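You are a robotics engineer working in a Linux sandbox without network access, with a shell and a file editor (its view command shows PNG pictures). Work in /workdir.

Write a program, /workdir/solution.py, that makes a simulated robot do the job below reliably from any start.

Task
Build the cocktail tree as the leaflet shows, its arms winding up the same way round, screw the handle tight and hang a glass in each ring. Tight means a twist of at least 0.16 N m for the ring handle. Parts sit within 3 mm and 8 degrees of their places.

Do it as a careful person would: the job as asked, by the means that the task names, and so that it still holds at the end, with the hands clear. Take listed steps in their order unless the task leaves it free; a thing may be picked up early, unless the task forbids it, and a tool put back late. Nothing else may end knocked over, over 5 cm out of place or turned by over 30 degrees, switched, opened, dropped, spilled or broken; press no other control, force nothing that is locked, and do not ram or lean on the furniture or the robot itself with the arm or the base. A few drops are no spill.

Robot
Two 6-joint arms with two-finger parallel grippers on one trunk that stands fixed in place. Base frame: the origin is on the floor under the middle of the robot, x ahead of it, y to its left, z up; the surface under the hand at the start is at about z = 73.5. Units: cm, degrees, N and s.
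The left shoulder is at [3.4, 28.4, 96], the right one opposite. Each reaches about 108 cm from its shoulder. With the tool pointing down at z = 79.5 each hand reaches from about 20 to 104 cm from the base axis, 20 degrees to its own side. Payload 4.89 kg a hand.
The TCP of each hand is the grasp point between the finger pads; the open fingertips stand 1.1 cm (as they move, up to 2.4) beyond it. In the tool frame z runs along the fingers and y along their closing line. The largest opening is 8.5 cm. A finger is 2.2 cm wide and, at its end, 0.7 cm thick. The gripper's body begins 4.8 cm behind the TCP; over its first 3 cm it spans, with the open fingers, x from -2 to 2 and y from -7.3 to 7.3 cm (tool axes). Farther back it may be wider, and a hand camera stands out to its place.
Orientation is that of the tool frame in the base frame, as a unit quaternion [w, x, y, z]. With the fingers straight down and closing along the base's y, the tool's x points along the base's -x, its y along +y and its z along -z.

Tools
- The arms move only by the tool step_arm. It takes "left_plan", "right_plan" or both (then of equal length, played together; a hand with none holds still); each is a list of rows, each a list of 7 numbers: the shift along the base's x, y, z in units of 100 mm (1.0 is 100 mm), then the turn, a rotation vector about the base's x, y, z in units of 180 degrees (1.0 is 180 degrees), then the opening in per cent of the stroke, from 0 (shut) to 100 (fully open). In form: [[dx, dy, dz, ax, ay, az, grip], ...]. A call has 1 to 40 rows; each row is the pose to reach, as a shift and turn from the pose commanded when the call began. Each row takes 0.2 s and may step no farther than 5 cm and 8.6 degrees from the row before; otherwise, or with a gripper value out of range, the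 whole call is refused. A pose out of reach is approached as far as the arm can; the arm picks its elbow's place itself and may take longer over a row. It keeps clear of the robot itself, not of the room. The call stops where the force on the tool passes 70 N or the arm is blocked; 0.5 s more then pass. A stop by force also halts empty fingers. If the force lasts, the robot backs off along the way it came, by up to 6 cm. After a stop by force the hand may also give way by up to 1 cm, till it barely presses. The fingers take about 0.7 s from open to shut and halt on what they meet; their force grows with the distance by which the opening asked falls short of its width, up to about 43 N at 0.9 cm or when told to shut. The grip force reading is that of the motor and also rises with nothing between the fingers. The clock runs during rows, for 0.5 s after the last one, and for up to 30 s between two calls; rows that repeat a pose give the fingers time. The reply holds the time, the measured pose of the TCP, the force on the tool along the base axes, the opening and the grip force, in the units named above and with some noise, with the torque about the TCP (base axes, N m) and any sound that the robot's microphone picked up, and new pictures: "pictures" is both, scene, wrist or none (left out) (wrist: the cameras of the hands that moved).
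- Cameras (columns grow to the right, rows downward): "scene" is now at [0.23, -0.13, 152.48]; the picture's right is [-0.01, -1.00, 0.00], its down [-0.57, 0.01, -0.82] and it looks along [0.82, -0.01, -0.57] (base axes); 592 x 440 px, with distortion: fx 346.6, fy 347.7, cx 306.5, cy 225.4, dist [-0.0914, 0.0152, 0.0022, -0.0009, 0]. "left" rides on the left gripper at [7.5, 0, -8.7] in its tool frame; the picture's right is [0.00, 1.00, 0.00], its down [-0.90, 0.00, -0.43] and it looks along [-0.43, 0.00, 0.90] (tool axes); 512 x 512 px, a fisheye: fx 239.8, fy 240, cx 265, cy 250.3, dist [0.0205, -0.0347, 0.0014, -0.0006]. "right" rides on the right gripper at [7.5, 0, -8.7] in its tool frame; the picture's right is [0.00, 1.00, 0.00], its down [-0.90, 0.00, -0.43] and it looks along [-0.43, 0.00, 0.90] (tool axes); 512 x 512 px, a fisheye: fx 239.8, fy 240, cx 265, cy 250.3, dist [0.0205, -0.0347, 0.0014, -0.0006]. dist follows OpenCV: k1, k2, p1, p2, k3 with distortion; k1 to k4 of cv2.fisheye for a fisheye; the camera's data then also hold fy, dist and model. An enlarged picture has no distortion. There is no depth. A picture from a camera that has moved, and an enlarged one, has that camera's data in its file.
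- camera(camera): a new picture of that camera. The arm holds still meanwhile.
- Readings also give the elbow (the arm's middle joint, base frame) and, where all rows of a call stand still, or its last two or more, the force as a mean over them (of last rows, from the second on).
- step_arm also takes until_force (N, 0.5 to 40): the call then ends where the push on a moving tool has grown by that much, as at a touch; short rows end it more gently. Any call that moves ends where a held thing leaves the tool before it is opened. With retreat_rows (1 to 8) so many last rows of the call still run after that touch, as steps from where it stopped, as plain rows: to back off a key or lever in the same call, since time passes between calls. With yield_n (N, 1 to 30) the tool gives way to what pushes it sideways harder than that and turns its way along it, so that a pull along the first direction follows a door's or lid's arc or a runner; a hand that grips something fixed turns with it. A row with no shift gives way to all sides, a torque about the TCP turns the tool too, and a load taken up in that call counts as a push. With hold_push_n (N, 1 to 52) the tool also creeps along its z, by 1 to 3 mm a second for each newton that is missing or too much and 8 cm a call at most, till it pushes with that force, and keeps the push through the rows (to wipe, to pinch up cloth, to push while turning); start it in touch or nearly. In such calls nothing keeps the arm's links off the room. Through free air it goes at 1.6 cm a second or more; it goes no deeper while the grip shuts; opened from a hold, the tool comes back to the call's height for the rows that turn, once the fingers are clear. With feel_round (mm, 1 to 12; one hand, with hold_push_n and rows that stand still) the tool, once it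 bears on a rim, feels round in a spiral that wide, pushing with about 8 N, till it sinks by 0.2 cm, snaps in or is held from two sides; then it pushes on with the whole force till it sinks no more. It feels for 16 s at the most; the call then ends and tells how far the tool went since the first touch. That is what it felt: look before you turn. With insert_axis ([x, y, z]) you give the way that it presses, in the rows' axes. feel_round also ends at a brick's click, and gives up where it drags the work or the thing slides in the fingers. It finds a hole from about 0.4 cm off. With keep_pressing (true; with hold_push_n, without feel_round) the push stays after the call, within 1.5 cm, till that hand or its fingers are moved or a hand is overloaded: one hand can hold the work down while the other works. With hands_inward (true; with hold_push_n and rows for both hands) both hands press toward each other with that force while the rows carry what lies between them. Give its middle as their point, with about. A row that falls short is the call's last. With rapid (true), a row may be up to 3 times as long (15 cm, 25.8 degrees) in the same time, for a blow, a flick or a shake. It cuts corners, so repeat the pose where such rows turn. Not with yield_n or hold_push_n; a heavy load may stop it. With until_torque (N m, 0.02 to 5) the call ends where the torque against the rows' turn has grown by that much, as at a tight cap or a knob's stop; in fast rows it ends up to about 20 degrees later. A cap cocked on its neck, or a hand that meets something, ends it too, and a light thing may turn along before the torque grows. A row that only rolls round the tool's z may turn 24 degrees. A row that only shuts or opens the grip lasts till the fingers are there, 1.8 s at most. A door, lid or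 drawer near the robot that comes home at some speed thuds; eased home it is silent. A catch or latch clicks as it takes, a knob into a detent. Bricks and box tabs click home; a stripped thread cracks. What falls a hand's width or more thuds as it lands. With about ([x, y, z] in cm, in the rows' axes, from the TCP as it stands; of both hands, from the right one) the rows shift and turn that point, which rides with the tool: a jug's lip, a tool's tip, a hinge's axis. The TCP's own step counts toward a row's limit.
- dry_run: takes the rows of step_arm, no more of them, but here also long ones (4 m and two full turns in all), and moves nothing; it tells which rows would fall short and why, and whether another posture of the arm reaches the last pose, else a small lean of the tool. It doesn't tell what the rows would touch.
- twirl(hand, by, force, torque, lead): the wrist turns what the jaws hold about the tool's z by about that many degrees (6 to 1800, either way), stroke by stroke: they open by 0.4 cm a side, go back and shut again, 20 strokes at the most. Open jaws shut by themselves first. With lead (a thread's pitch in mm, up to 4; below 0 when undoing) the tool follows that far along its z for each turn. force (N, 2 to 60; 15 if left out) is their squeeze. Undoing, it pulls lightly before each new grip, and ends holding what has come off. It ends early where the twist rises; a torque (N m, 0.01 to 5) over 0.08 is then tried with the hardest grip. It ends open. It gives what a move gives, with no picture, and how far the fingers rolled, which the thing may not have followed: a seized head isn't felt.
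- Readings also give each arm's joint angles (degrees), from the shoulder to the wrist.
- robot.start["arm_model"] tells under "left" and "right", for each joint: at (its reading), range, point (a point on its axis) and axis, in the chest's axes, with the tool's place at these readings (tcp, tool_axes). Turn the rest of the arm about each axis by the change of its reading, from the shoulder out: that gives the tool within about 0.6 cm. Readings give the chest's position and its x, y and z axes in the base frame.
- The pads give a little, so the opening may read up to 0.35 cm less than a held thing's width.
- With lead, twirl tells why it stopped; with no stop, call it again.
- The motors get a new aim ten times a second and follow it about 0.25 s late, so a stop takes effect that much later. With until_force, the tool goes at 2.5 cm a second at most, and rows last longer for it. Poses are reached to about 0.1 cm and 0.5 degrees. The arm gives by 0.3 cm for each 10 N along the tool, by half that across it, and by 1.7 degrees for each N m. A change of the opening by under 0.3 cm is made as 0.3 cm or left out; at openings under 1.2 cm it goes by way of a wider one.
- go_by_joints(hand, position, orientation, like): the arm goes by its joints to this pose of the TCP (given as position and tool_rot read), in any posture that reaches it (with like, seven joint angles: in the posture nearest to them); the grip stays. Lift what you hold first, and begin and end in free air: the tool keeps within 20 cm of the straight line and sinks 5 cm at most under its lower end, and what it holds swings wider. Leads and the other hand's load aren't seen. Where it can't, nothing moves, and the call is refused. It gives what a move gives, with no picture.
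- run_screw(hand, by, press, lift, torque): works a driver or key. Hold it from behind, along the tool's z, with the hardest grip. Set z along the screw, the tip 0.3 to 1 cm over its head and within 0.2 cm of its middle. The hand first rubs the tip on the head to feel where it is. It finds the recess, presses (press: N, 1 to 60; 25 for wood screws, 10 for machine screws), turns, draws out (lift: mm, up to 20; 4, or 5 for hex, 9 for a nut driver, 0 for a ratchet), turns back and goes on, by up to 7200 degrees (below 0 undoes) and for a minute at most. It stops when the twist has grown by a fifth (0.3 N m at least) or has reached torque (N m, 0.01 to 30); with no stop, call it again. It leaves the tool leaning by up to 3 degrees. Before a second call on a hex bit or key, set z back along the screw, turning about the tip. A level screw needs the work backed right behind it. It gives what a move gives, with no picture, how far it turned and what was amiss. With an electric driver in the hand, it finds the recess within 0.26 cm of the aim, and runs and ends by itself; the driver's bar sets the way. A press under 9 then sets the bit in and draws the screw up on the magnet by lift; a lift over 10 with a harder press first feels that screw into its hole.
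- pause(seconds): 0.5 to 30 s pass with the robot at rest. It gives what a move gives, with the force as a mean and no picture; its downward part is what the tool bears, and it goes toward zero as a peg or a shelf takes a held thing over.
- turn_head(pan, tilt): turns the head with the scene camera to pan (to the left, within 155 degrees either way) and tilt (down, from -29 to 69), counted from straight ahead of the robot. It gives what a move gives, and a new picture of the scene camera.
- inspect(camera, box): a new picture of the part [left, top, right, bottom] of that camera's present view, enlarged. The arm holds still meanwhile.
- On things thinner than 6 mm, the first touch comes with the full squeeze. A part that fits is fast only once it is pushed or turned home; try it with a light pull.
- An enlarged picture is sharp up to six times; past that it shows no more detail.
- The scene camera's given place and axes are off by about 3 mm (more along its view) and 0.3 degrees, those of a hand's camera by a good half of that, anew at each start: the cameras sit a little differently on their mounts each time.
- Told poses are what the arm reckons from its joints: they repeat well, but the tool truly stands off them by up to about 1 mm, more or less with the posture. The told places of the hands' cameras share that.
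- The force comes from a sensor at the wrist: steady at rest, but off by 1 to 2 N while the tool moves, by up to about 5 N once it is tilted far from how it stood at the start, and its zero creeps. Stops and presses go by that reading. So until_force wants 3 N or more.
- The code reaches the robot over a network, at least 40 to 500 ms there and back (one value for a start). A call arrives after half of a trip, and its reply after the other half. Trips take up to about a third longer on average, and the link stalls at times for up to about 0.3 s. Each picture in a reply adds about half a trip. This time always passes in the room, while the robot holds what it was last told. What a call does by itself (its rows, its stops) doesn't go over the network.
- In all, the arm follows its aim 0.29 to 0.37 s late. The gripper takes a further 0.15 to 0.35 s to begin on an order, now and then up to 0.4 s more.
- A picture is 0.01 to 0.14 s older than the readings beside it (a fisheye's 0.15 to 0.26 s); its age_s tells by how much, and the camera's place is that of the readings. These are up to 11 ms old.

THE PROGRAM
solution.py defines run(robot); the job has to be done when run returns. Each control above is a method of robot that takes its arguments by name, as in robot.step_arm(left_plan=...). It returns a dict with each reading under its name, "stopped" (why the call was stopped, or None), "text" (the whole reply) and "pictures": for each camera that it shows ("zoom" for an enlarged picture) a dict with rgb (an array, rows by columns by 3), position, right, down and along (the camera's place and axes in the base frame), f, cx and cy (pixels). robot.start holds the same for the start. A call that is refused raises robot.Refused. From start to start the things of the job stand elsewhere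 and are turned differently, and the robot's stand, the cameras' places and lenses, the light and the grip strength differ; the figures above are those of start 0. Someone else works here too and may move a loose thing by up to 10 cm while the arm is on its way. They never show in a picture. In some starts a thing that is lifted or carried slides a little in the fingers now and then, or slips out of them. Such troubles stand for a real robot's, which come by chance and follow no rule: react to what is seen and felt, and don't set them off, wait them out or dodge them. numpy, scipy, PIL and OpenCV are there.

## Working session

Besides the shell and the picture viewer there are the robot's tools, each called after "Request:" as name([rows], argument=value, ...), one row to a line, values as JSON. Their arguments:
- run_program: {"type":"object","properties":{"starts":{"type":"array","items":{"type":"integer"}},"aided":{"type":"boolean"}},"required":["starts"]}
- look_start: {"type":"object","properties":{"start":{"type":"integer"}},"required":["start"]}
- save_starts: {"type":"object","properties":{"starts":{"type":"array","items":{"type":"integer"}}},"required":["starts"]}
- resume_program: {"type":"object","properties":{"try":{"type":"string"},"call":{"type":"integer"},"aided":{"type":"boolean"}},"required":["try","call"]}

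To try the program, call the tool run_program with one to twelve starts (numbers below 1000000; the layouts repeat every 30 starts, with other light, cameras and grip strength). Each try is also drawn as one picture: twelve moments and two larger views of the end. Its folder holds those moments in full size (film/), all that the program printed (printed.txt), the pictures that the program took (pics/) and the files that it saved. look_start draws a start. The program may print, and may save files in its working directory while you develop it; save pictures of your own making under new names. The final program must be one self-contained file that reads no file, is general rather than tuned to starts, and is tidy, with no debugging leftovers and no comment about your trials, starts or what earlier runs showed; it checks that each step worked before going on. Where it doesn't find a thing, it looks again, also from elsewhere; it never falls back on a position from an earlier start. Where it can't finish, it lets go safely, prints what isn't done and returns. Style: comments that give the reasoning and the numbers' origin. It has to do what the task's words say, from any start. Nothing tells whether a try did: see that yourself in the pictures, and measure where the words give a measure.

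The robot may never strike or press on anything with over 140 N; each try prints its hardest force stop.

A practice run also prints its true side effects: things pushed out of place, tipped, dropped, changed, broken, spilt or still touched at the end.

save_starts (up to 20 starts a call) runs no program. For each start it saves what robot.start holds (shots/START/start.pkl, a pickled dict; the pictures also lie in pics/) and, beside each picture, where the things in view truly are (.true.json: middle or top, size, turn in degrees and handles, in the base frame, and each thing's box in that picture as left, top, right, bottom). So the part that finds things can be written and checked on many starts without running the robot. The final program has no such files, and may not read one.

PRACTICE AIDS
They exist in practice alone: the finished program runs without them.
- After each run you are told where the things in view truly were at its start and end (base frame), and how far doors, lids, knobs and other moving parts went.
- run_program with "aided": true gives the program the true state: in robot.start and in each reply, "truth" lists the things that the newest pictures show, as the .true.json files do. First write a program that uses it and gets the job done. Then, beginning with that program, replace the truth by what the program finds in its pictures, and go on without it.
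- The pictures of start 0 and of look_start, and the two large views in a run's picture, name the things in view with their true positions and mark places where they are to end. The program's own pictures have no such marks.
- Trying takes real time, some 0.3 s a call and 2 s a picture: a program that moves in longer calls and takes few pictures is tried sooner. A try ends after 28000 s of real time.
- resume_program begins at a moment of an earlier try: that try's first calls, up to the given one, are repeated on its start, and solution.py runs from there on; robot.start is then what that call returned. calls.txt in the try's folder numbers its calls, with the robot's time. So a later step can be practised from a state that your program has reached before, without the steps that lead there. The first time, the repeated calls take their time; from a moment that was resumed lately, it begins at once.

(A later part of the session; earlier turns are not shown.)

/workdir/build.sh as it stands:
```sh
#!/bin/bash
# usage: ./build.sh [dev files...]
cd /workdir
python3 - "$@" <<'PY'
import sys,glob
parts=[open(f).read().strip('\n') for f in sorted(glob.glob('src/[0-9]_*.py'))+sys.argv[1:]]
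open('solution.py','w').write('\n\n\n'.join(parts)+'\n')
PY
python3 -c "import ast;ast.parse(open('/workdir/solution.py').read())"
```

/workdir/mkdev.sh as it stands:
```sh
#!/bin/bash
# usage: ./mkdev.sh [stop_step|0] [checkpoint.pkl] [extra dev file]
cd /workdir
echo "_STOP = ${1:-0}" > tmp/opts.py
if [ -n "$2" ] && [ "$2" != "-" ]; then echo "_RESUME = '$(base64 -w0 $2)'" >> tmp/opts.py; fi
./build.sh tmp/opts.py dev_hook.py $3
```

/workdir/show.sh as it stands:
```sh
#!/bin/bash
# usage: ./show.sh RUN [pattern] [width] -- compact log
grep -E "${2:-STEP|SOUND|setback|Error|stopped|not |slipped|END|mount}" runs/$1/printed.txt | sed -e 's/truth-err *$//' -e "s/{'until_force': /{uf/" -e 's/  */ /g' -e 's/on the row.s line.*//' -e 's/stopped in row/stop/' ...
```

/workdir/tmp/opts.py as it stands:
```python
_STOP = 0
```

Request:
run_program(starts=[35,36])

```text
start 35: the program ran to its end; ended at 1062 s after 444 calls; force stops 0; side effects: none; picture: runs/025_start35/film.png
truly, at the start (base frame, cm): long sleeve middle [90.3, -4.5, 78.1], turned -90.0 degrees; ring arm middle [90.8, 27.2, 75.4], turned 90.0 degrees; cordial glass middle [90.8, -18.0, 79.4], turned -90.0 degrees; short spacer middle [82.8, -4.0, 74.9], turned -90.0 degrees; ring arm middle [81.8, 27.2, 75.4], turned 90.0 degrees; cordial glass middle [90.8, -28.0, 79.4], turned -90.0 degrees; short spacer middle [75.8, -4.0, 74.9], turned -90.0 degrees; ring arm middle [72.8, 27.2, 75.4], turned 90.0 degrees; cordial glass middle [81.3, -18.5, 79.4], turned -90.0 degrees; short spacer middle [75.8, -10.5, 74.9], turned -90.0 degrees; ring arm middle [87.8, 42.2, 75.4], turned 90.0 degrees; cordial glass middle [81.3, -28.5, 79.4], turned -90.0 degrees; short spacer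 middle [82.8, -10.5, 74.9], turned -90.0 degrees; ring arm middle [78.8, 42.2, 75.4], turned 90.0 degrees; cordial glass middle [72.3, -23.0, 79.4], turned -90.0 degrees; top collar middle [90.3, -11.0, 74.8], turned -90.0 degrees
truly, at the end (base frame, cm): long sleeve middle [83.4, 10.7, 80.8], turned -80.0 degrees; ring arm middle [87.2, 7.8, 91.5], turned -37.0 degrees; cordial glass middle [80.7, 2.6, 86.0], turned -12.0 degrees; short spacer middle [83.4, 10.7, 87.0], turned -84.0 degrees; ring arm middle [78.7, 10.8, 85.5], turned 178.0 degrees; cordial glass middle [74.9, 11.0, 83.0], turned -24.0 degrees; short spacer middle [83.4, 10.7, 93.0], turned -58.0 degrees; ring arm middle [82.1, 15.2, 97.5], turned 106.0 degrees; cordial glass middle [90.2, 5.6, 89.0], turned 54.0 degrees; short spacer middle [83.5, 10.7, 90.0], turned -67.0 degrees; ring arm middle [81.9, 6.2, 88.5], turned -108.0 degrees; cordial glass middle [81.1, 18.8, 95.0], turned -17.0 degrees; short spacer middle [83.4, 10.7, 96.0], turned -79.0 degrees; ring arm middle [87.3, 13.4, 94.5], turned 35.0 degrees; cordial glass middle [90.4, 15.5, 92.0], turned -67.0 degrees; top collar middle [83.5, 10.7, 98.9], turned 27.0 degrees
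 score 0.72 moved [ 0.01 -0.12 -0.09] -0.0 truth-err 
STEP 22 hang_glass ring arm  [call 425, clock 1018, real 2326]
  c426 l [ 47.99  55.99 104.    -0.     0.  ] n16  e[ 0.04  0.09 -0.01] F[-0.4  0.3  0.1] T[-0.04 -0.05  0.01] w7.64/0 
  c429 STOCK 3.2s kept 1 (min 0.61) new: 
      TAKE right glass [ 81.51 -28.95  74.38] -> glass [80.99 18.8  89.98] lean 45 yaw 282->354 gap 1.8
  c430 r [ 81.38 -28.32  89.08 -78.    45.  ] n24  e[-0.02 -0.   -0.01] F[-2.3  0.5  1.2] T[-0.02 -0.21  0.17] w7.64/0 
  c431 SEE glass [ 81.28 -28.65  74.38] yaw 0.0 tilt 0.0 score 0.75 moved [-0.22  0.3   0.  ] 0.0 truth-err 
  c432 r [ 81.15 -28.02  87.08 -78.    45.  ] n1  e[ 0.01  0.03 -0.02] F[-2.2  0.2  1. ] T[-0.01 -0.22  0.18] w7.64/0 
  c433 r [ 81.15 -28.02  84.48 -78.    45.  ] n4 {'until_force': 4.0} e[-0.    0.01 -0.03] F[-2.1 -0.1  1.8] T[ 0.11 -0.19  0.17] w7.64/0 
  c434 r [ 81.15 -28.02  84.48 -78.    45.  ] n2  e[-0.    0.02  0.01] F[-2.2  0.1  1.6] T[ 0.06 -0.19  0.18] w5.36/32 
  c435 r [ 81.15 -28.02  89.08 -78.    45.  ] n6  e[-0.02  0.02  0.03] F[-1.8  0.   0.1] T[-0.03 -0.19  0.14] w5.36/32 
  c436 r [ 80.34  18.87 108.64  -6.    44.88] n31  e[-0.01 -0.    0.03] F[-0.1 -1.2  0.7] T[ 0.1   0.1  -0.02] w5.36/31 
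  c437 SEE glass [80.87 18.68 98.53] yaw 72.0 tilt 0.3 score 0.73 moved [-0.14 -0.12 -0.03] 0.0 truth-err 
      LOAD glass shift [ 0.08 -0.14 -0.03] turn [-0. -0. -0.] held [80.91 18.67 98.53] err 
  c438 SEE ring [81.   18.71 96.62] yaw 177.7 tilt 0.0 score 0.63 moved [ 0.   -0.09  0.09] -0.0 truth-err 
  c439 r [ 80.43  18.91 108.77  -6.    44.88] n1  e[-0.02  0.04 -0.04] F[-0.4 -1.   0.7] T[ 0.07  0.05 -0.04] w5.36/31 
  c440 r [80.43 18.91 99.72 -6.   44.88] n12 {'until_force': 4.0} e[ 0.07 -0.05  0.38] F[ 0.  -0.8  2.7] T[ 0.04  0.08 -0.05] w5.36/32 stopped in row 12 (right hand): FORCE;  on the row's line, as far along as the tool got
  c441 r [ 80.5   18.86 100.1   -6.07  44.96] n2  e[-0.07  0.01  0.01] F[ 0.  -0.7  1.4] T[ 0.06  0.13 -0.06] w7.64/0 
  c442 r [ 76.21  19.28 104.92  -6.07  44.96] n3  e[-0.06  0.02 -0.02] F[ 0.2 -0.1  0.6] T[-0.01  0.06 -0.13] w7.64/0 
  c443 SEE glass [81.   18.73 89.98] yaw -0.0 tilt 0.1 score 0.76 moved [ 0.    0.02 -0.1 ] -0.0 truth-err 
STEP 23 clear_hands   [call 443, clock 1056, real 2390]
  c444 r [ 47.99 -56.01 104.     0.     0.  ] n21  e[-0.01  0.08  0.03] F[ 0.5 -0.1 -0.2] T[0.   0.09 0.  ] w7.64/0 
the tree is built, its handle is tight and all five glasses hang
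END calls 444 clock 1062 real 2394

start 36: the program ran to its end; ended at 1061 s after 424 calls; force stops 0; side effects: none; picture: runs/025_start36/film.png
truly, at the start (base frame, cm): long sleeve middle [90.3, -4.5, 78.1], turned -90.0 degrees; ring arm middle [90.8, 27.2, 75.4], turned 90.0 degrees; cordial glass middle [90.8, -18.0, 79.4], turned -90.0 degrees; short spacer middle [82.8, -4.0, 74.9], turned -90.0 degrees; ring arm middle [81.8, 27.2, 75.4], turned 90.0 degrees; cordial glass middle [90.8, -28.0, 79.4], turned -90.0 degrees; short spacer middle [75.8, -4.0, 74.9], turned -90.0 degrees; ring arm middle [72.8, 27.2, 75.4], turned 90.0 degrees; cordial glass middle [81.3, -18.5, 79.4], turned -90.0 degrees; short spacer middle [75.8, -10.5, 74.9], turned -90.0 degrees; ring arm middle [87.8, 42.2, 75.4], turned 90.0 degrees; cordial glass middle [81.3, -28.5, 79.4], turned -90.0 degrees; short spacer middle [82.8, -10.5, 74.9], turned -90.0 degrees; ring arm middle [78.8, 42.2, 75.4], turned 90.0 degrees; cordial glass middle [72.3, -23.0, 79.4], turned -90.0 degrees; top collar middle [90.3, -11.0, 74.8], turned -90.0 degrees
truly, at the end (base frame, cm): long sleeve middle [83.4, 10.7, 80.8], turned -79.0 degrees; ring arm middle [87.3, 7.9, 91.5], turned -36.0 degrees; cordial glass middle [80.7, 2.6, 86.0], turned -29.0 degrees; short spacer middle [83.4, 10.7, 87.0], turned -84.0 degrees; ring arm middle [78.7, 10.7, 85.5], turned 179.0 degrees; cordial glass middle [75.0, 10.8, 83.0], turned -48.0 degrees; short spacer middle [83.4, 10.6, 96.0], turned -86.0 degrees; ring arm middle [82.1, 15.2, 97.5], turned 106.0 degrees; cordial glass middle [90.3, 5.7, 89.0], turned 48.0 degrees; short spacer middle [83.5, 10.7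, 93.0], turned -61.0 degrees; ring arm middle [81.9, 6.2, 88.5], turned -109.0 degrees; cordial glass middle [81.1, 18.8, 95.0], turned -17.0 degrees; short spacer middle [83.5, 10.7, 90.0], turned -80.0 degrees; ring arm middle [87.3, 13.4, 94.5], turned 35.0 degrees; cordial glass middle [90.4, 15.5, 92.0], turned -61.0 degrees; top collar middle [83.4, 10.6, 98.9], turned -44.0 degrees
 score 0.67 moved [-0.04 -0.11 -0.07] -0.0 truth-err 
STEP 22 hang_glass ring arm  [call 405, clock 1017, real 2227]
  c406 l [ 48.01  56.   104.01  -0.     0.  ] n16  e[-0.06  0.    0.  ] F[-1.  -0.5 -0.1] T[ 0.08 -0.12  0.02] w7.64/0 
  c409 STOCK 2.4s kept 1 (min 0.59) new: 
      TAKE right glass [ 81.14 -28.8   74.37] -> glass [80.83 18.74 89.97] lean 45 yaw 282->354 gap 1.8
  c410 r [ 81.   -28.18  89.07 -78.    45.  ] n24  e[ 0.03 -0.    0.03] F[ 0.3  0.3 -0.6] T[-0.13  0.01 -0.1 ] w7.64/0 
  c411 SEE glass [ 81.32 -28.57  74.37] yaw 0.0 tilt 0.0 score 0.79 moved [0.18 0.24 0.  ] 0.0 truth-err 
  c412 r [ 81.18 -27.94  87.07 -78.    45.  ] n1  e[-0.03  0.04  0.08] F[ 0.5  0.2 -0.2] T[-0.09  0.05 -0.11] w7.64/0 
  c413 r [ 81.18 -27.94  84.47 -78.    45.  ] n4 {'until_force': 4.0} e[-0.03 -0.01 -0.  ] F[ 0.6  0.2 -0.1] T[-0.07  0.07 -0.09] w7.64/0 
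  c414 r [ 81.18 -27.94  84.47 -78.    45.  ] n2  e[-0.04  0.    0.03] F[ 0.6  0.5 -0.2] T[-0.12  0.06 -0.09] w5.36/31 
  c415 r [ 81.18 -27.94  89.07 -78.    45.  ] n6  e[-0.02  0.   -0.03] F[ 0.5  0.5 -1.1] T[-0.13  0.02 -0.13] w5.36/31 
  c416 r [ 80.18  18.81 108.65  -6.    45.07] n29  e[ 0.01 -0.05 -0.  ] F[ 2.2  1.3 -1.2] T[-0.22  0.18 -0.24] w5.36/31 
  c417 SEE glass [80.92 18.51 98.5 ] yaw 72.3 tilt 0.4 score 0.80 moved [ 0.03 -0.11 -0.03] 0.0 truth-err 
      LOAD glass shift [-0.01 -0.11  0.05] turn [-0. -0. -0.] held [80.92 18.51 98.5 ] err 
  c418 SEE ring [81.03 18.72 96.6 ] yaw 179.5 tilt 0.0 score 0.63 moved [ 0.2  -0.02  0.07] -0.0 truth-err 
  c419 r [ 80.34  18.9  108.76  -6.    45.07] n1  e[-0.    0.03  0.  ] F[ 2.4  1.8 -1. ] T[-0.26  0.21 -0.28] w5.36/31 
  c420 r [80.34 18.9  99.71 -6.   45.07] n12 {'until_force': 4.0} e[ 0.04 -0.    0.59] F[ 2.3  1.6 -0.9] T[-0.24  0.18 -0.26] w5.36/31 stopped in row 12 (right hand): FORCE;  on the row's line, as far along as the tool got
  c421 r [ 80.38  18.9  100.3   -5.66  45.32] n2  e[ 0.    0.01 -0.01] F[ 1.9  1.5 -0.8] T[-0.23  0.12 -0.23] w7.64/0 
  c422 r [ 76.07  19.35 105.1   -5.66  45.32] n3  e[-0.03  0.01 -0.07] F[ 2.7  1.6 -0.3] T[-0.22  0.26 -0.27] w7.64/0 
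  c423 SEE glass [80.91 18.72 89.97] yaw -0.0 tilt 0.6 score 0.77 moved [-0.12 -0.   -0.08] -0.0 truth-err 
STEP 23 clear_hands   [call 423, clock 1055, real 2282]
  c424 r [ 48.01 -56.   104.01   0.     0.  ] n21  e[-0.04  0.03 -0.02] F[-0.1 -0.1 -0.6] T[ 0.   -0.02 -0.02] w7.64/0 
the tree is built, its handle is tight and all five glasses hang
END calls 424 clock 1061 real 2287
```

View /workdir/runs/025_start35/film.png

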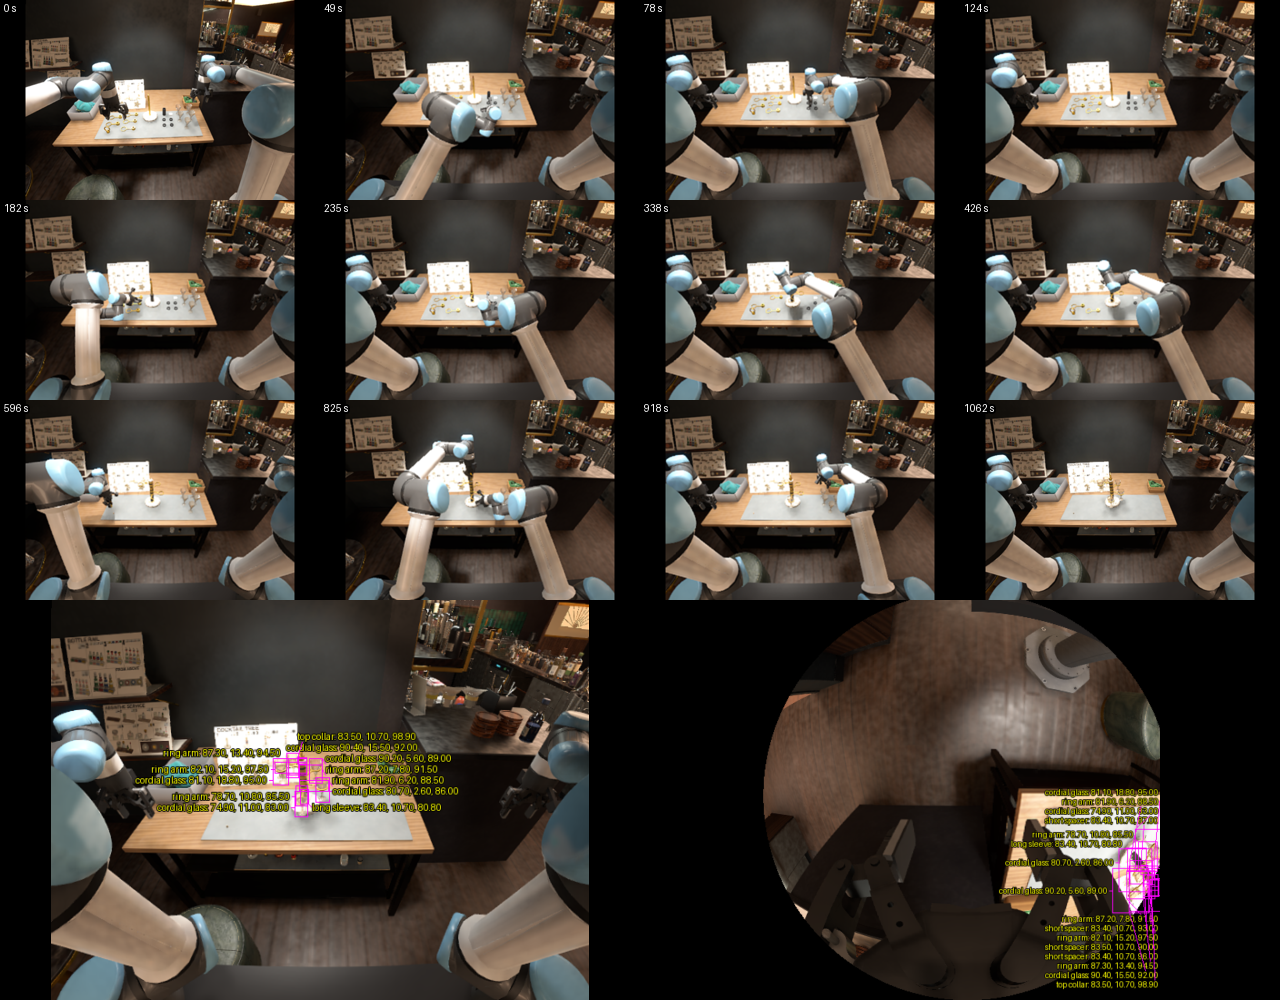

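```bash
cd /workdir && ./show.sh 025_start35 'STEP|SOUND|setback|Error|not |slipped|END|mount|SCREW|TAKE' 150; echo; ./show.sh 025_start36 'SOUND|setback|Error|not |slipped|END|mount|SCREW' 150; ls runs/025_start35 | grep -v ov_ | head -50
```

```text
STEP 1 get_bearings [call 0, clock 0, real 0]
STEP 2 calibrate left [call 7, clock 8, real 18]
 mount [0.01 0.1 0.01] mat 74.40 head [-1.3 -0.76 0.4 ]
STEP 3 calibrate right [call 22, clock 59, real 64]
 mount [ 0.06 -0.15 -0.09] mat 74.38 head [-1.25 -0.79 0.38]
STEP 4 draw_base_near [call 35, clock 94, real 97]
STEP 5 thread long sleeve [call 46, clock 118, real 130]
 TAKE right long sleeve [90.63 -4.56 74.38] -> long sleeve [83.42 10.6 77.03] lean -52 yaw 156->528 gap 3.0
STEP 6 thread ring arm [call 64, clock 164, real 215]
 TAKE left ring arm [81.9 22.86 74.38] -> ring arm [83.43 10.52 84.53] lean -52 yaw 150->240 gap 2.0
STEP 7 thread short spacer [call 84, clock 215, real 292]
 TAKE right short spacer [82.89 -4.09 74.38] -> short spacer [83.32 10.57 86.53] lean -52 yaw 168->174 gap 1.5
STEP 8 thread ring arm [call 102, clock 259, real 347]
 TAKE left ring arm [88.01 38.14 74.38] -> ring arm [83.41 10.52 87.53] lean -52 yaw 276->78 gap 2.2
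STEP 9 thread short spacer [call 121, clock 304, real 414]
 TAKE right short spacer [ 75.81 -10.69 74.38] -> short spacer [83.37 10.59 89.53] lean -34 yaw 138->162 gap 2.1
STEP 10 thread ring arm [call 138, clock 342, real 464]
 TAKE left ring arm [91.01 22.94 74.38] -> ring arm [83.45 10.53 90.53] lean -34 yaw 198->72 gap 2.5
STEP 11 thread short spacer [call 159, clock 391, real 527]
 TAKE right short spacer [75.8 -4.13 74.38] -> short spacer [83.38 10.53 92.53] lean -34 yaw 168->174 gap 3.0
STEP 12 thread ring arm [call 177, clock 428, real 576]
 TAKE left ring arm [78.85 38.08 74.38] -> ring arm [83.48 10.54 93.53] lean -20 yaw 300->246 gap 3.0
STEP 13 thread short spacer [call 196, clock 466, real 632]
 TAKE left short spacer [ 82.9 -10.66 74.38] -> short spacer [83.31 10.54 95.53] lean -20 yaw 132->144 gap 2.0
STEP 14 thread ring arm [call 213, clock 502, real 680]
 TAKE left ring arm [72.76 22.78 74.38] -> ring arm [83.36 10.57 96.53] lean -20 yaw 414->432 gap 3.0
STEP 15 thread top collar [call 231, clock 535, real 727]
 TAKE right top collar [ 90.5 -11.1 74.38] -> top collar [83.37 10.56 98.53] lean -20 yaw 114->-126 gap 2.5
STEP 16 start_handle [call 249, clock 574, real 781]
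 TAKE left ring handle [69.67 44.06 74.38] -> ring handle [83.43 10.57 99.33] lean 0 yaw 91->67 gap 1.3
 c288 SCREW -135 -> [ 83.42 10.51 102.75 12.53 3.94] F[-2.5 3.7 3.5] T[ 0.01 -0.05 0.05] 
 c289 SCREW -135 -> [ 83.46 10.68 102.7 -122.45 3.75] F[3.2 0.4 0.6] T[0.03 0.01 0.05] 
STEP 17 tighten_handle [call 292, clock 653, real 967]
 c300 SCREW -180 -> [ 83.36 10.64 102.96 -122.77 -0.4 ] F[2.4 1.7 0.1] T[-0.01 -0.12 0.03] 
 c305 SCREW -180 -> [ 83.38 10.63 102.93 -122.87 -0.26] F[4.4 0.1 1.3] T[-0.08 -0.08 0.05] 
 c310 SCREW -180 -> [ 83.38 10.67 102.83 -122.61 -0.1 ] F[ 3.3 -0.7 0.2] T[ 0.01 -0.12 0.03] 
 c315 SCREW -180 -> [ 83.41 10.67 102.8 -122.77 -0.05] F[2.5 2.5 0.4] T[-0.06 -0.25 0.05] 
 c320 SCREW -180 -> [ 83.4 10.66 102.8 -123.03 -0.26] F[ 2.8 1.9 -0.1] T[-0.02 -0.09 0.03] 
 c325 SCREW -180 -> [ 83.36 10.66 102.77 -122.77 -0.2 ] F[ 2.3 1.9 -0.1] T[-0.03 -0.14 0.03] 
 c330 SCREW -180 -> [ 83.41 10.65 102.68 -122.77 -0.26] F[3. 2.3 0. ] T[-0.09 -0.02 0.04] 
 c335 SCREW -180 -> [ 83.46 10.69 102.63 -122.77 -0.05] F[ 2.9 2.2 -0.1] T[-0.09 0. 0.05] 
 c340 SCREW -180 -> [ 83.43 10.69 102.53 -122.61 -0.1 ] F[ 3.3 -0.4 0.2] T[ 0.02 -0.31 0.1 ] 
 c345 SCREW -180 -> [ 83.32 10.6 102.56 31.1 0.16] F[-1.1 0.2 -0.3] T[-0.02 -0.13 -0.13] stop 5  the torque grew by the amount asked; the
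 c349 SCREW -60 -> [ 83.33 10.6 102.55 19.45 -0.05] F[-0.4 0.9 -0.6] T[-0.09 -0.11 -0.11] stop 8  the torque grew by the amount asked; the
STEP 18 hang_glass ring arm [call 354, clock 864, real 2093]
 TAKE right glass [ 91.11 -28.35 74.38] -> glass [74.8 10.96 77.98] lean 15 yaw 306->12 gap 2.0
STEP 19 hang_glass ring arm [call 371, clock 905, real 2154]
 TAKE right glass [ 91.23 -18.3 74.38] -> glass [80.35 2.65 80.98] lean 15 yaw 312->30 gap 2.0
STEP 20 hang_glass ring arm [call 389, clock 941, real 2210]
 TAKE right glass [ 81.54 -18.83 74.38] -> glass [89.97 5.35 83.98] lean 45 yaw 294->78 gap 1.8
STEP 21 hang_glass ring arm [call 407, clock 977, real 2262]
 TAKE left glass [ 72.46 -23.2 74.38] -> glass [90.37 15.34 86.98] lean 30 yaw 252->282 gap 1.5
STEP 22 hang_glass ring arm [call 425, clock 1018, real 2326]
 TAKE right glass [ 81.51 -28.95 74.38] -> glass [80.99 18.8 89.98] lean 45 yaw 282->354 gap 1.8
STEP 23 clear_hands [call 443, clock 1056, real 2390]
END calls 444 clock 1062 real 2394

 mount [ 0.12 -0.12 -0.02] mat 74.42 head [0.08 0.16 0.42]
 mount [ 0.23 -0.08 -0.58] mat 74.37 head [0.15 0.18 0.37]
 c268 SCREW -135 -> [ 83.34 10.63 102.84 12.52 0.13] F[-0.5 2.7 2.5] T[ 0.01 -0.02 0.06] 
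 c269 SCREW -135 -> [ 83.41 10.78 102.82 -122.36 0.12] F[ 3.8 -0.5 2. ] T[0.06 0.04 0.05] 
 c280 SCREW -180 -> [ 83.41 10.67 102.98 -122.51 -0.2 ] F[ 2.6 2. -0.3] T[ 0.1 -0.06 0.03] 
 c285 SCREW -180 -> [ 83.44 10.68 102.83 -122.36 -0.15] F[-0.9 0.3 -2.6] T[-0.01 -0.1 0.02] 
 c290 SCREW -180 -> [ 83.42 10.65 102.8 -122.36 -0.05] F[ 2.6 0.2 -0.3] T[ 0.01 -0.1 0.04] 
 c295 SCREW -180 -> [ 83.42 10.62 102.76 -122.36 -0.31] F[ 0.2 0.1 -0.3] T[-0.01 -0.08 0.05] 
 c300 SCREW -180 -> [ 83.41 10.62 102.64 -122.36 0.31] F[ 1.6 -2.6 -0.3] T[-0.01 -0.08 0.05] 
 c305 SCREW -180 -> [ 83.45 10.65 102.6 -122.51 -0.46] F[-0.5 3.3 0. ] T[-0.07 -0.04 0.05] 
 c310 SCREW -180 -> [ 83.43 10.66 102.62 -122.36 0.1 ] F[ 0.4 0.3 -0.1] T[-0.04 -0.06 0.05] 
 c315 SCREW -180 -> [ 83.46 10.69 102.55 -122.26 -0.2 ] F[ 0.8 0.2 -0.3] T[-0.02 0.01 0.06] 
 c320 SCREW -180 -> [ 83.42 10.69 102.49 -122.26 -0.16] F[2.5 1.8 0.1] T[-0.01 -0.05 0.13] 
 c325 SCREW -180 -> [ 83.37 10.62 102.46 31.43 0.11] F[-0.5 0.4 -0.3] T[-0.03 -0.01 -0.19] stop 5  the torque grew by the amount asked; the
 c329 SCREW -60 -> [ 83.35 10.64 102.45 2.52 0.11] F[-0.2 0.8 -0.2] T[-0.08 -0.02 -0.21] stop 16  the torque grew by the amount asked; th
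END calls 424 clock 1061 real 2287
calls.txt
ck_007.pkl
ck_022.pkl
ck_035.pkl
ck_046.pkl
ck_064.pkl
ck_084.pkl
ck_102.pkl
ck_121.pkl
ck_138.pkl
ck_159.pkl
ck_177.pkl
ck_196.pkl
ck_213.pkl
ck_231.pkl
ck_249.pkl
ck_292.pkl
ck_354.pkl
ck_371.pkl
ck_389.pkl
ck_407.pkl
ck_425.pkl
ck_443.pkl
ck_444.pkl
film
film.png
pics
printed.txt
solution.py
```

```bash
cd /workdir && cp -r src tmp/src_025 && ./mkdev.sh 16 -
```

```text
(no output)
```

Request:
run_program(starts=[31,34])

```text
start 31: the program ran to its end; ended at 634 s after 291 calls; force stops 0; side effects: none; picture: runs/026_start31/film.png
truly, at the start (base frame, cm): long sleeve middle [90.3, -4.5, 78.1], turned -90.0 degrees; ring arm middle [90.8, 27.2, 75.4], turned 90.0 degrees; cordial glass middle [90.8, -18.0, 79.4], turned -90.0 degrees; short spacer middle [82.8, -4.0, 74.9], turned -90.0 degrees; ring arm middle [81.8, 27.2, 75.4], turned 90.0 degrees; cordial glass middle [90.8, -28.0, 79.4], turned -90.0 degrees; short spacer middle [75.8, -4.0, 74.9], turned -90.0 degrees; ring arm middle [72.8, 27.2, 75.4], turned 90.0 degrees; cordial glass middle [81.3, -18.5, 79.4], turned -90.0 degrees; short spacer middle [75.8, -10.5, 74.9], turned -90.0 degrees; ring arm middle [87.8, 42.2, 75.4], turned 90.0 degrees; cordial glass middle [81.3, -28.5, 79.4], turned -90.0 degrees; short spacer middle [82.8, -10.5, 74.9], turned -90.0 degrees; ring arm middle [78.8, 42.2, 75.4], turned 90.0 degrees; cordial glass middle [72.3, -23.0, 79.4], turned -90.0 degrees; top collar middle [90.3, -11.0, 74.8], turned -90.0 degrees
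truly, at the end (base frame, cm): long sleeve middle [83.6, 10.7, 80.8], turned -80.0 degrees; ring arm middle [87.4, 13.5, 94.5], turned 35.0 degrees; cordial glass middle [90.8, -18.0, 79.4], turned -90.0 degrees; short spacer middle [83.6, 10.7, 87.0], turned -84.0 degrees; ring arm middle [78.9, 10.9, 85.5], turned 179.0 degrees; cordial glass middle [90.8, -28.0, 79.4], turned -90.0 degrees; short spacer middle [83.6, 10.7, 93.0], turned -84.0 degrees; ring arm middle [82.3, 15.3, 97.4], turned 106.0 degrees; cordial glass middle [84.9, -9.5, 76.7], turned -32.0 degrees; short spacer middle [83.6, 10.8, 90.0], turned -63.0 degrees; ring arm middle [82.1, 6.3, 88.5], turned -108.0 degrees; cordial glass middle [81.3, -28.5, 79.4], turned -90.0 degrees; short spacer middle [83.6, 10.8, 96.1], turned -73.0 degrees; ring arm middle [87.4, 7.9, 91.5], turned -36.0 degrees; cordial glass middle [72.3, -23.0, 79.4], turned -90.0 degrees; top collar middle [83.6, 10.8, 99.0], turned 25.0 degrees
74.45] -> ring handle [83.61 10.79 99.4 ] lean 0 yaw 91->66 gap 1.2
  c274 l [69.87 43.6  85.72 90.95  0.  ] n19  e[ 0.04  0.01 -0.02] F[-0.1 -1.3 -0.5] T[0.17 0.01 0.  ] w4.85/0 
  c275 SEE ring handle [69.87 43.41 74.45] yaw 90.0 tilt 0.0 score 0.80 moved [ 0.   -0.19  0.  ] -1.0 truth-err 
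  c276 l [69.87 43.41 83.72 89.99  0.  ] n1  e[0.1  0.01 0.03] F[ 0.1 -1.4 -0.1] T[ 0.21  0.02 -0.01] w4.85/0 
  c277 l [69.87 43.41 77.37 89.99  0.  ] n8 {'until_force': 4.0} e[-0.01  0.01 -0.03] F[ 0.1 -0.7 -0.4] T[0.1  0.03 0.01] w4.85/0 
  c278 l [69.87 43.41 77.37 89.99  0.  ] n2  e[ 0.04  0.02 -0.03] F[ 0.3 -1.1 -0.2] T[0.12 0.06 0.  ] w2.59/26 
  c279 l [69.87 43.41 85.72 89.99  0.  ] n11  e[-0.01 -0.02 -0.01] F[ 0.5 -1.5 -1.7] T[ 0.22  0.08 -0.01] w2.59/26 
  c280 l [ 81.15  12.36 103.94 147.31  -0.24] n22  e[ 0.   -0.04  0.03] F[ 0.4 -0.7 -1.8] T[0.08 0.07 0.  ] w2.59/26 
  c281 SEE ring handle [ 81.23  12.29 100.96] yaw 151.3 tilt 0.4 score 0.82 moved [ 0.07 -0.02 -0.12] 3.9 truth-err 
      LOAD ring handle shift [ 0.06 -0.02  0.14] turn [ 0.   -0.   -3.92] held [ 81.22  12.29 100.94] err 
  c282 SEE post [83.66 10.67 74.45] yaw -179.9 tilt 0.0 score 0.84 moved [ 0.05 -0.11 -0.  ] -0.0 truth-err 
  c283 l [ 83.57  10.71 104.08 147.31  -0.26] n4  e[-0.03 -0.03  0.04] F[ 0.2 -1.  -1.4] T[ 0.12  0.04 -0.02] w2.59/26 
  c284 l [ 83.57  10.71 102.63 147.31  -0.26] n2 {'until_force': 5} e[ 0.01 -0.04  0.87] F[ 0.3 -0.6 -1.7] T[ 0.09  0.05 -0.01] w2.59/26 stopped in row 2 (left hand): FORCE;  on the row's line, as far along as the tool got
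  c285 l [ 83.57  10.71 102.63 147.31  -0.26] n2 {'until_force': 5} e[ 0.05 -0.05  0.43] F[-0.2 -1.3 -0.5] T[ 0.11  0.01 -0.01] w2.59/26 stopped in row 2 (left hand): FORCE;  on the row's line, as far along as the tool got
  c286 l [ 83.62  10.66 102.86 147.23  -0.76] n1  e[-0.01  0.    0.2 ] F[ 0.8 -3.8  3. ] T[0.12 0.08 0.  ] w2.59/26 
  c287 SCREW -135 -> [ 83.67  10.7  103.02  12.63  -0.58] F[-3.3 -1.4  1.2] T[0.15 0.09 0.03] 
  c288 SCREW -135 -> [  83.61   10.73  102.95 -122.51   -0.83] F[-1.1  1.9  2. ] T[0.13 0.04 0.04] 
  c289 l [  83.61   10.73  103.3  -122.51   -0.83] n1  e[ 0.01 -0.01 -0.34] F[-0.5  1.1 -6.4] T[ 0.26  0.05 -0.02] w2.57/26 
  c290 l [  83.61   10.73  103.1  -122.51   -0.83] n1  e[ 0.02 -0.12 -0.14] F[  0.5   0.6 -10.1] T[ 0.22  0.22 -0.03] w2.57/26 
  c291 l [  83.61   10.73  103.1  -122.51   -0.83] n2  e[ 0.01 -0.04  0.41] F[ 0.5 -0.8 -0.6] T[0.13 0.08 0.  ] w6.79/0 
END calls 291 clock 634 real 862

start 34: the program ran to its end; ended at 669 s after 296 calls; force stops 0; side effects: none; picture: runs/026_start34/film.png
truly, at the start (base frame, cm): long sleeve middle [90.3, -4.5, 78.1], turned -90.0 degrees; ring arm middle [90.8, 27.2, 75.4], turned 90.0 degrees; cordial glass middle [90.8, -18.0, 79.4], turned -90.0 degrees; short spacer middle [82.8, -4.0, 74.9], turned -90.0 degrees; ring arm middle [81.8, 27.2, 75.4], turned 90.0 degrees; cordial glass middle [90.8, -28.0, 79.4], turned -90.0 degrees; short spacer middle [75.8, -4.0, 74.9], turned -90.0 degrees; ring arm middle [72.8, 27.2, 75.4], turned 90.0 degrees; cordial glass middle [81.3, -18.5, 79.4], turned -90.0 degrees; short spacer middle [75.8, -10.5, 74.9], turned -90.0 degrees; ring arm middle [87.8, 42.2, 75.4], turned 90.0 degrees; cordial glass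 middle [81.3, -28.5, 79.4], turned -90.0 degrees; short spacer middle [82.8, -10.5, 74.9], turned -90.0 degrees; ring arm middle [78.8, 42.2, 75.4], turned 90.0 degrees; cordial glass middle [72.3, -23.0, 79.4], turned -90.0 degrees; top collar middle [90.3, -11.0, 74.8], turned -90.0 degrees
truly, at the end (base frame, cm): long sleeve middle [83.6, 10.7, 80.8], turned -80.0 degrees; ring arm middle [87.5, 7.9, 91.5], turned -36.0 degrees; cordial glass middle [90.8, -18.0, 79.4], turned -90.0 degrees; short spacer middle [83.6, 10.8, 87.0], turned -82.0 degrees; ring arm middle [79.0, 10.8, 85.5], turned 179.0 degrees; cordial glass middle [90.8, -28.0, 79.4], turned -90.0 degrees; short spacer middle [83.7, 10.7, 96.0], turned -85.0 degrees; ring arm middle [82.3, 15.3, 97.4], turned 107.0 degrees; cordial glass middle [81.3, -18.5, 79.4], turned -90.0 degrees; short spacer middle [83.6, 10.7, 93.0], turned -60.0 degrees; ring arm middle [82.1, 6.3, 88.5], turned -109.0 degrees; cordial glass middle [81.3, -28.5, 79.4], turned -90.0 degrees; short spacer middle [83.6, 10.7, 90.0], turned -82.0 degrees; ring arm middle [87.5, 13.5, 94.5], turned 35.0 degrees; cordial glass middle [67.2, -30.7, 76.7], turned -49.0 degrees; top collar middle [83.6, 10.8, 99.0], turned 15.0 degrees
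0.2] T[0.11 0.03 0.08] w4.84/0 
  c275 l [ 48.    55.98 104.01  -0.     0.  ] n21  e[-0.1  -0.1  -0.01] F[ 0.2 -0.8  0.1] T[ 0.12  0.03 -0.01] w4.84/0 
  c279 STOCK 3.6s kept 6 (min 0.53) new: 
      TAKE left ring handle [71.92 31.07 74.4 ] -> ring handle [83.62 10.81 99.35] lean 0 yaw 78->67 gap 2.1
  c280 l [71.92 31.07 85.67 78.48  0.  ] n17  e[ 0.09  0.05 -0.01] F[-0.1 -0.3 -0.4] T[ 0.07 -0.01  0.01] w4.84/0 
  c281 SEE ring handle [72.32 30.68 74.4 ] yaw 77.7 tilt 0.0 score 0.81 moved [ 0.39 -0.4   0.  ] -0.8 truth-err 
  c282 l [72.32 30.68 83.67 77.72  0.  ] n1  e[0.02 0.04 0.04] F[ 0.2 -0.2  0.8] T[0.05 0.01 0.  ] w4.84/0 
  c283 l [72.32 30.68 77.32 77.72  0.  ] n8 {'until_force': 4.0} e[-0.04  0.05  0.04] F[ 0.  -0.2  0.5] T[0.05 0.   0.01] w4.84/0 
  c284 l [72.32 30.68 77.32 77.72  0.  ] n2  e[-0.04  0.05  0.04] F[-0.3 -0.1  3.4] T[0.02 0.02 0.  ] w2.59/43 
  c285 l [72.32 30.68 85.67 77.72  0.  ] n11  e[0.05 0.04 0.  ] F[ 0.2 -0.2 -1.7] T[ 0.04  0.02 -0.01] w2.59/43 
  c286 l [ 81.14  12.4  103.96 147.34   0.02] n18  e[ 0.05 -0.05 -0.01] F[-0.3  0.1 -0.8] T[ 0.   -0.02  0.01] w2.59/42 
  c287 SEE ring handle [ 81.36  12.34 101.1 ] yaw 147.4 tilt 0.4 score 0.86 moved [0.13 0.01 0.12] 0.4 truth-err 
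      LOAD ring handle shift [ 0.1  -0.08 -0.09] turn [-0.   -0.   -0.53] held [ 81.36  12.35 101.08] err 
  c288 SEE post [83.7  10.78 74.4 ] yaw -179.4 tilt 0.0 score 0.70 moved [ 0.08 -0.03 -0.  ] -0.0 truth-err 
  c289 l [ 83.53  10.79 103.87 147.34   0.02] n4  e[-0.08 -0.01 -0.02] F[-0.5  0.2 -0.6] T[-0.01 -0.07  0.  ] w2.59/43 
  c290 l [ 83.53  10.79 102.42 147.34   0.02] n2 {'until_force': 5} e[ 0.07 -0.11  0.5 ] F[-0.5 -2.7  0.9] T[-0.04 -0.14  0.01] w2.59/43 stopped in row 2 (left hand): FORCE;  on the row's line, as far along as the tool got
  c291 l [ 83.6   10.68 102.72 147.12  -0.11] n1  e[0.  0.  0.2] F[-0.3 -2.7  2.5] T[-0.03 -0.09  0.02] w2.59/43 
  c292 SCREW -135 -> [ 83.85  10.8  102.89  12.29  -0.02] F[ 0.5 -4.   1.4] T[-0.01  0.04  0.04] 
  c293 SCREW -135 -> [  83.57   10.58  102.8  -122.36    0.1 ] F[-4.1 -2.4  1.8] T[0.06 0.17 0.05] 
  c294 l [  83.57   10.58  103.15 -122.36    0.1 ] n1  e[ 0.03  0.   -0.34] F[-2.8 -0.4 -4.6] T[0.05 0.15 0.01] w2.59/43 
  c295 l [  83.57   10.58  102.95 -122.36    0.1 ] n1  e[ 0.06  0.   -0.11] F[-2.3 -0.5 -9.1] T[0.05 0.19 0.02] w2.59/42 
  c296 l [  83.57   10.58  102.95 -122.36    0.1 ] n2  e[ 0.06 -0.01  0.36] F[0.5 0.4 0.4] T[-0.04  0.08  0.01] w6.88/0 
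END calls 296 clock 669 real 926
```

```bash
cd /workdir && ./show.sh 026_start31 'STEP|SOUND|setback|Error|not |slipped|END|STOCK|UPSET|TAKE' 190; echo; ./show.sh 026_start34 'STEP|SOUND|setback|Error|not |slipped|END|STOCK|UPSET|TAKE' 190
```

```text
STEP 1 get_bearings [call 0, clock 0, real 0]
 c7 STOCK 11.6s kept 0 (min 1.00) new: sle(90.7,-4.5,0|0.71) arm(88.2,37.5,89|0.64) arm(79.1,37.5,90|0.63) arm(91.2,22.5,89|0.61) arm(73.1,22.5,90|0.60) arm(82.2,22.5,86|0.59) han(70.1,43.5,
STEP 2 calibrate left [call 7, clock 7, real 18]
STEP 3 calibrate right [call 22, clock 55, real 57]
STEP 4 draw_base_near [call 35, clock 88, real 86]
STEP 5 thread long sleeve [call 46, clock 110, real 113]
 c51 STOCK 3.3s kept 17 (min 0.54) new: 
 TAKE right long sleeve [90.44 -4.44 74.45] -> long sleeve [83.63 10.66 77.1 ] lean -52 yaw 156->528 gap 3.0
STEP 6 thread ring arm [call 64, clock 154, real 167]
 c69 STOCK 3.2s kept 16 (min 0.55) new: 
 TAKE left ring arm [81.87 22.61 74.45] -> ring arm [83.6 10.73 84.6 ] lean -52 yaw 149->240 gap 1.8
STEP 7 thread short spacer [call 84, clock 201, real 237]
 c88 STOCK 3.6s kept 15 (min 0.55) new: 
 TAKE right short spacer [82.87 -3.93 74.45] -> short spacer [83.66 10.6 86.6 ] lean -52 yaw 168->174 gap 1.4
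STEP 8 thread ring arm [call 102, clock 242, real 289]
 c107 STOCK 3.3s kept 14 (min 0.55) new: 
 TAKE left ring arm [87.87 37.61 74.45] -> ring arm [83.6 10.72 87.6 ] lean -52 yaw 275->78 gap 1.8
STEP 9 thread short spacer [call 121, clock 285, real 349]
 c125 STOCK 3.8s kept 13 (min 0.56) new: 
 TAKE right short spacer [ 75.88 -10.44 74.45] -> short spacer [83.65 10.62 89.6 ] lean -34 yaw 138->162 gap 2.1
STEP 10 thread ring arm [call 138, clock 318, real 392]
 c143 STOCK 3.0s kept 12 (min 0.55) new: 
 TAKE left ring arm [90.9 22.6 74.45] -> ring arm [83.65 10.72 90.6 ] lean -34 yaw 197->73 gap 1.9
setback: the left hand was stopped: stop 5  the held thing left the tool; the commanded pose is now the measured one
the ring arm has slipped out of the fingers
 c160 STOCK 4.2s kept 12 (min 0.56) new: 
 c163 STOCK 3.4s kept 12 (min 0.55) new: 
 TAKE left ring arm [78.88 37.61 74.45] -> ring arm [83.65 10.72 90.6 ] lean -34 yaw 270->145 gap 3.0
STEP 11 thread short spacer [call 179, clock 393, real 489]
 c183 STOCK 3.1s kept 11 (min 0.56) new: 
 TAKE right short spacer [75.88 -3.93 74.45] -> short spacer [83.67 10.57 92.6 ] lean -34 yaw 168->174 gap 3.0
STEP 12 thread ring arm [call 197, clock 429, real 532]
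 c202 STOCK 3.2s kept 10 (min 0.56) new: 
 TAKE left ring arm [91.44 22.2 74.45] -> ring arm [83.66 10.7 93.6 ] lean -34 yaw 149->89 gap 1.9
STEP 13 thread short spacer [call 216, clock 467, real 579]
 c220 STOCK 2.8s kept 9 (min 0.57) new: 
 TAKE left short spacer [ 82.89 -10.44 74.45] -> short spacer [83.66 10.58 95.6 ] lean -20 yaw 132->145 gap 1.8
STEP 14 thread ring arm [call 233, clock 500, real 622]
 c237 STOCK 2.8s kept 8 (min 0.56) new: 
 TAKE left ring arm [72.88 22.61 74.45] -> ring arm [83.66 10.61 96.6 ] lean -20 yaw 414->432 gap 2.9
STEP 15 thread top collar [call 251, clock 530, real 662]
 c255 STOCK 2.7s kept 7 (min 0.56) new: 
 TAKE right top collar [ 90.4 -10.94 74.45] -> top collar [83.68 10.6 98.6 ] lean -20 yaw 120->-126 gap 1.9
STEP 16 start_handle [call 269, clock 566, real 720]
 c273 STOCK 10.5s kept 5 (min 0.56) new: Fgla(83.6,-13.3,-109|0.61)
 TAKE left ring handle [69.87 43.6 74.45] -> ring handle [83.61 10.79 99.4 ] lean 0 yaw 91->66 gap 1.2
END calls 291 clock 634 real 862

STEP 1 get_bearings [call 0, clock 0, real 0]
 c7 STOCK 11.0s kept 0 (min 1.00) new: sle(91.6,-4.6,-0|0.71) arm(88.5,37.8,90|0.64) arm(79.4,37.8,90|0.63) arm(91.7,22.8,90|0.61) arm(82.6,22.7,90|0.61) arm(73.4,22.7,90|0.60) han(70.2,43.8
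STEP 2 calibrate left [call 7, clock 7, real 17]
STEP 3 calibrate right [call 22, clock 54, real 56]
STEP 4 draw_base_near [call 35, clock 86, real 85]
STEP 5 thread long sleeve [call 46, clock 109, real 113]
 c51 STOCK 3.4s kept 17 (min 0.55) new: 
 TAKE right long sleeve [90.48 -4.35 74.4 ] -> long sleeve [83.85 10.55 77.05] lean -52 yaw 156->528 gap 3.0
STEP 6 thread ring arm [call 64, clock 152, real 169]
 c69 STOCK 3.0s kept 16 (min 0.56) new: 
 TAKE left ring arm [81.5 22.96 74.4 ] -> ring arm [83.6 10.74 84.55] lean -52 yaw 150->-120 gap 2.0
STEP 7 thread short spacer [call 91, clock 209, real 257]
 c95 STOCK 3.1s kept 15 (min 0.56) new: 
 TAKE right short spacer [82.75 -3.91 74.4 ] -> short spacer [83.66 10.67 86.55] lean -52 yaw 168->174 gap 1.5
STEP 8 thread ring arm [call 109, clock 250, real 307]
 c114 STOCK 3.0s kept 14 (min 0.56) new: 
 TAKE left ring arm [87.43 38.1 74.4 ] -> ring arm [83.61 10.73 87.55] lean -52 yaw 276->77 gap 2.2
STEP 9 thread short spacer [call 128, clock 290, real 361]
 c132 STOCK 2.7s kept 13 (min 0.56) new: 
 TAKE right short spacer [ 82.83 -10.5 74.4 ] -> short spacer [83.69 10.72 89.55] lean -52 yaw 156->168 gap 1.5
STEP 10 thread ring arm [call 145, clock 326, real 409]
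 c150 STOCK 2.8s kept 12 (min 0.56) new: 
 TAKE left ring arm [90.63 22.99 74.4 ] -> ring arm [83.61 10.73 90.55] lean -34 yaw 204->78 gap 2.1
STEP 11 thread short spacer [call 165, clock 370, real 469]
 c169 STOCK 2.9s kept 11 (min 0.57) new: 
 TAKE right short spacer [ 75.72 -10.51 74.4 ] -> short spacer [83.69 10.68 92.55] lean -34 yaw 132->162 gap 2.2
STEP 12 thread ring arm [call 182, clock 403, real 517]
 c187 STOCK 10.3s kept 9 (min 0.58) new: Fgla(70.0,-28.1,46|0.54)
 TAKE left ring arm [78.31 38.04 74.4 ] -> ring arm [83.66 10.69 93.55] lean -20 yaw 282->228 gap 3.0
STEP 13 thread short spacer [call 201, clock 450, real 581]
 c206 STOCK 4.3s kept 9 (min 0.53) new: 
 TAKE right short spacer [75.65 -3.92 74.4 ] -> short spacer [83.65 10.72 95.55] lean -34 yaw 174->181 gap 3.0
STEP 14 thread ring arm [call 220, clock 490, real 632]
 c226 STOCK 3.6s kept 8 (min 0.52) new: 
 TAKE left ring arm [72.38 22.91 74.4 ] -> ring arm [83.66 10.73 96.55] lean -20 yaw 414->432 gap 3.0
STEP 15 thread top collar [call 240, clock 530, real 686]
 c245 STOCK 3.6s kept 7 (min 0.53) new: 
 TAKE right top collar [ 90.41 -10.95 74.4 ] -> top collar [83.68 10.71 98.55] lean -20 yaw 120->-132 gap 2.2
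STEP 16 start_handle [call 259, clock 574, real 743]
 c264 STOCK 3.9s kept 6 (min 0.52) new: 
 TAKE left ring handle [69.15 44.02 74.4 ] -> ring handle [72.35 30.68 74.4 ] lean -34 yaw 271->258 gap 2.9
 c279 STOCK 3.6s kept 6 (min 0.53) new: 
 TAKE left ring handle [71.92 31.07 74.4 ] -> ring handle [83.62 10.81 99.35] lean 0 yaw 78->67 gap 2.1
END calls 296 clock 669 real 926
```

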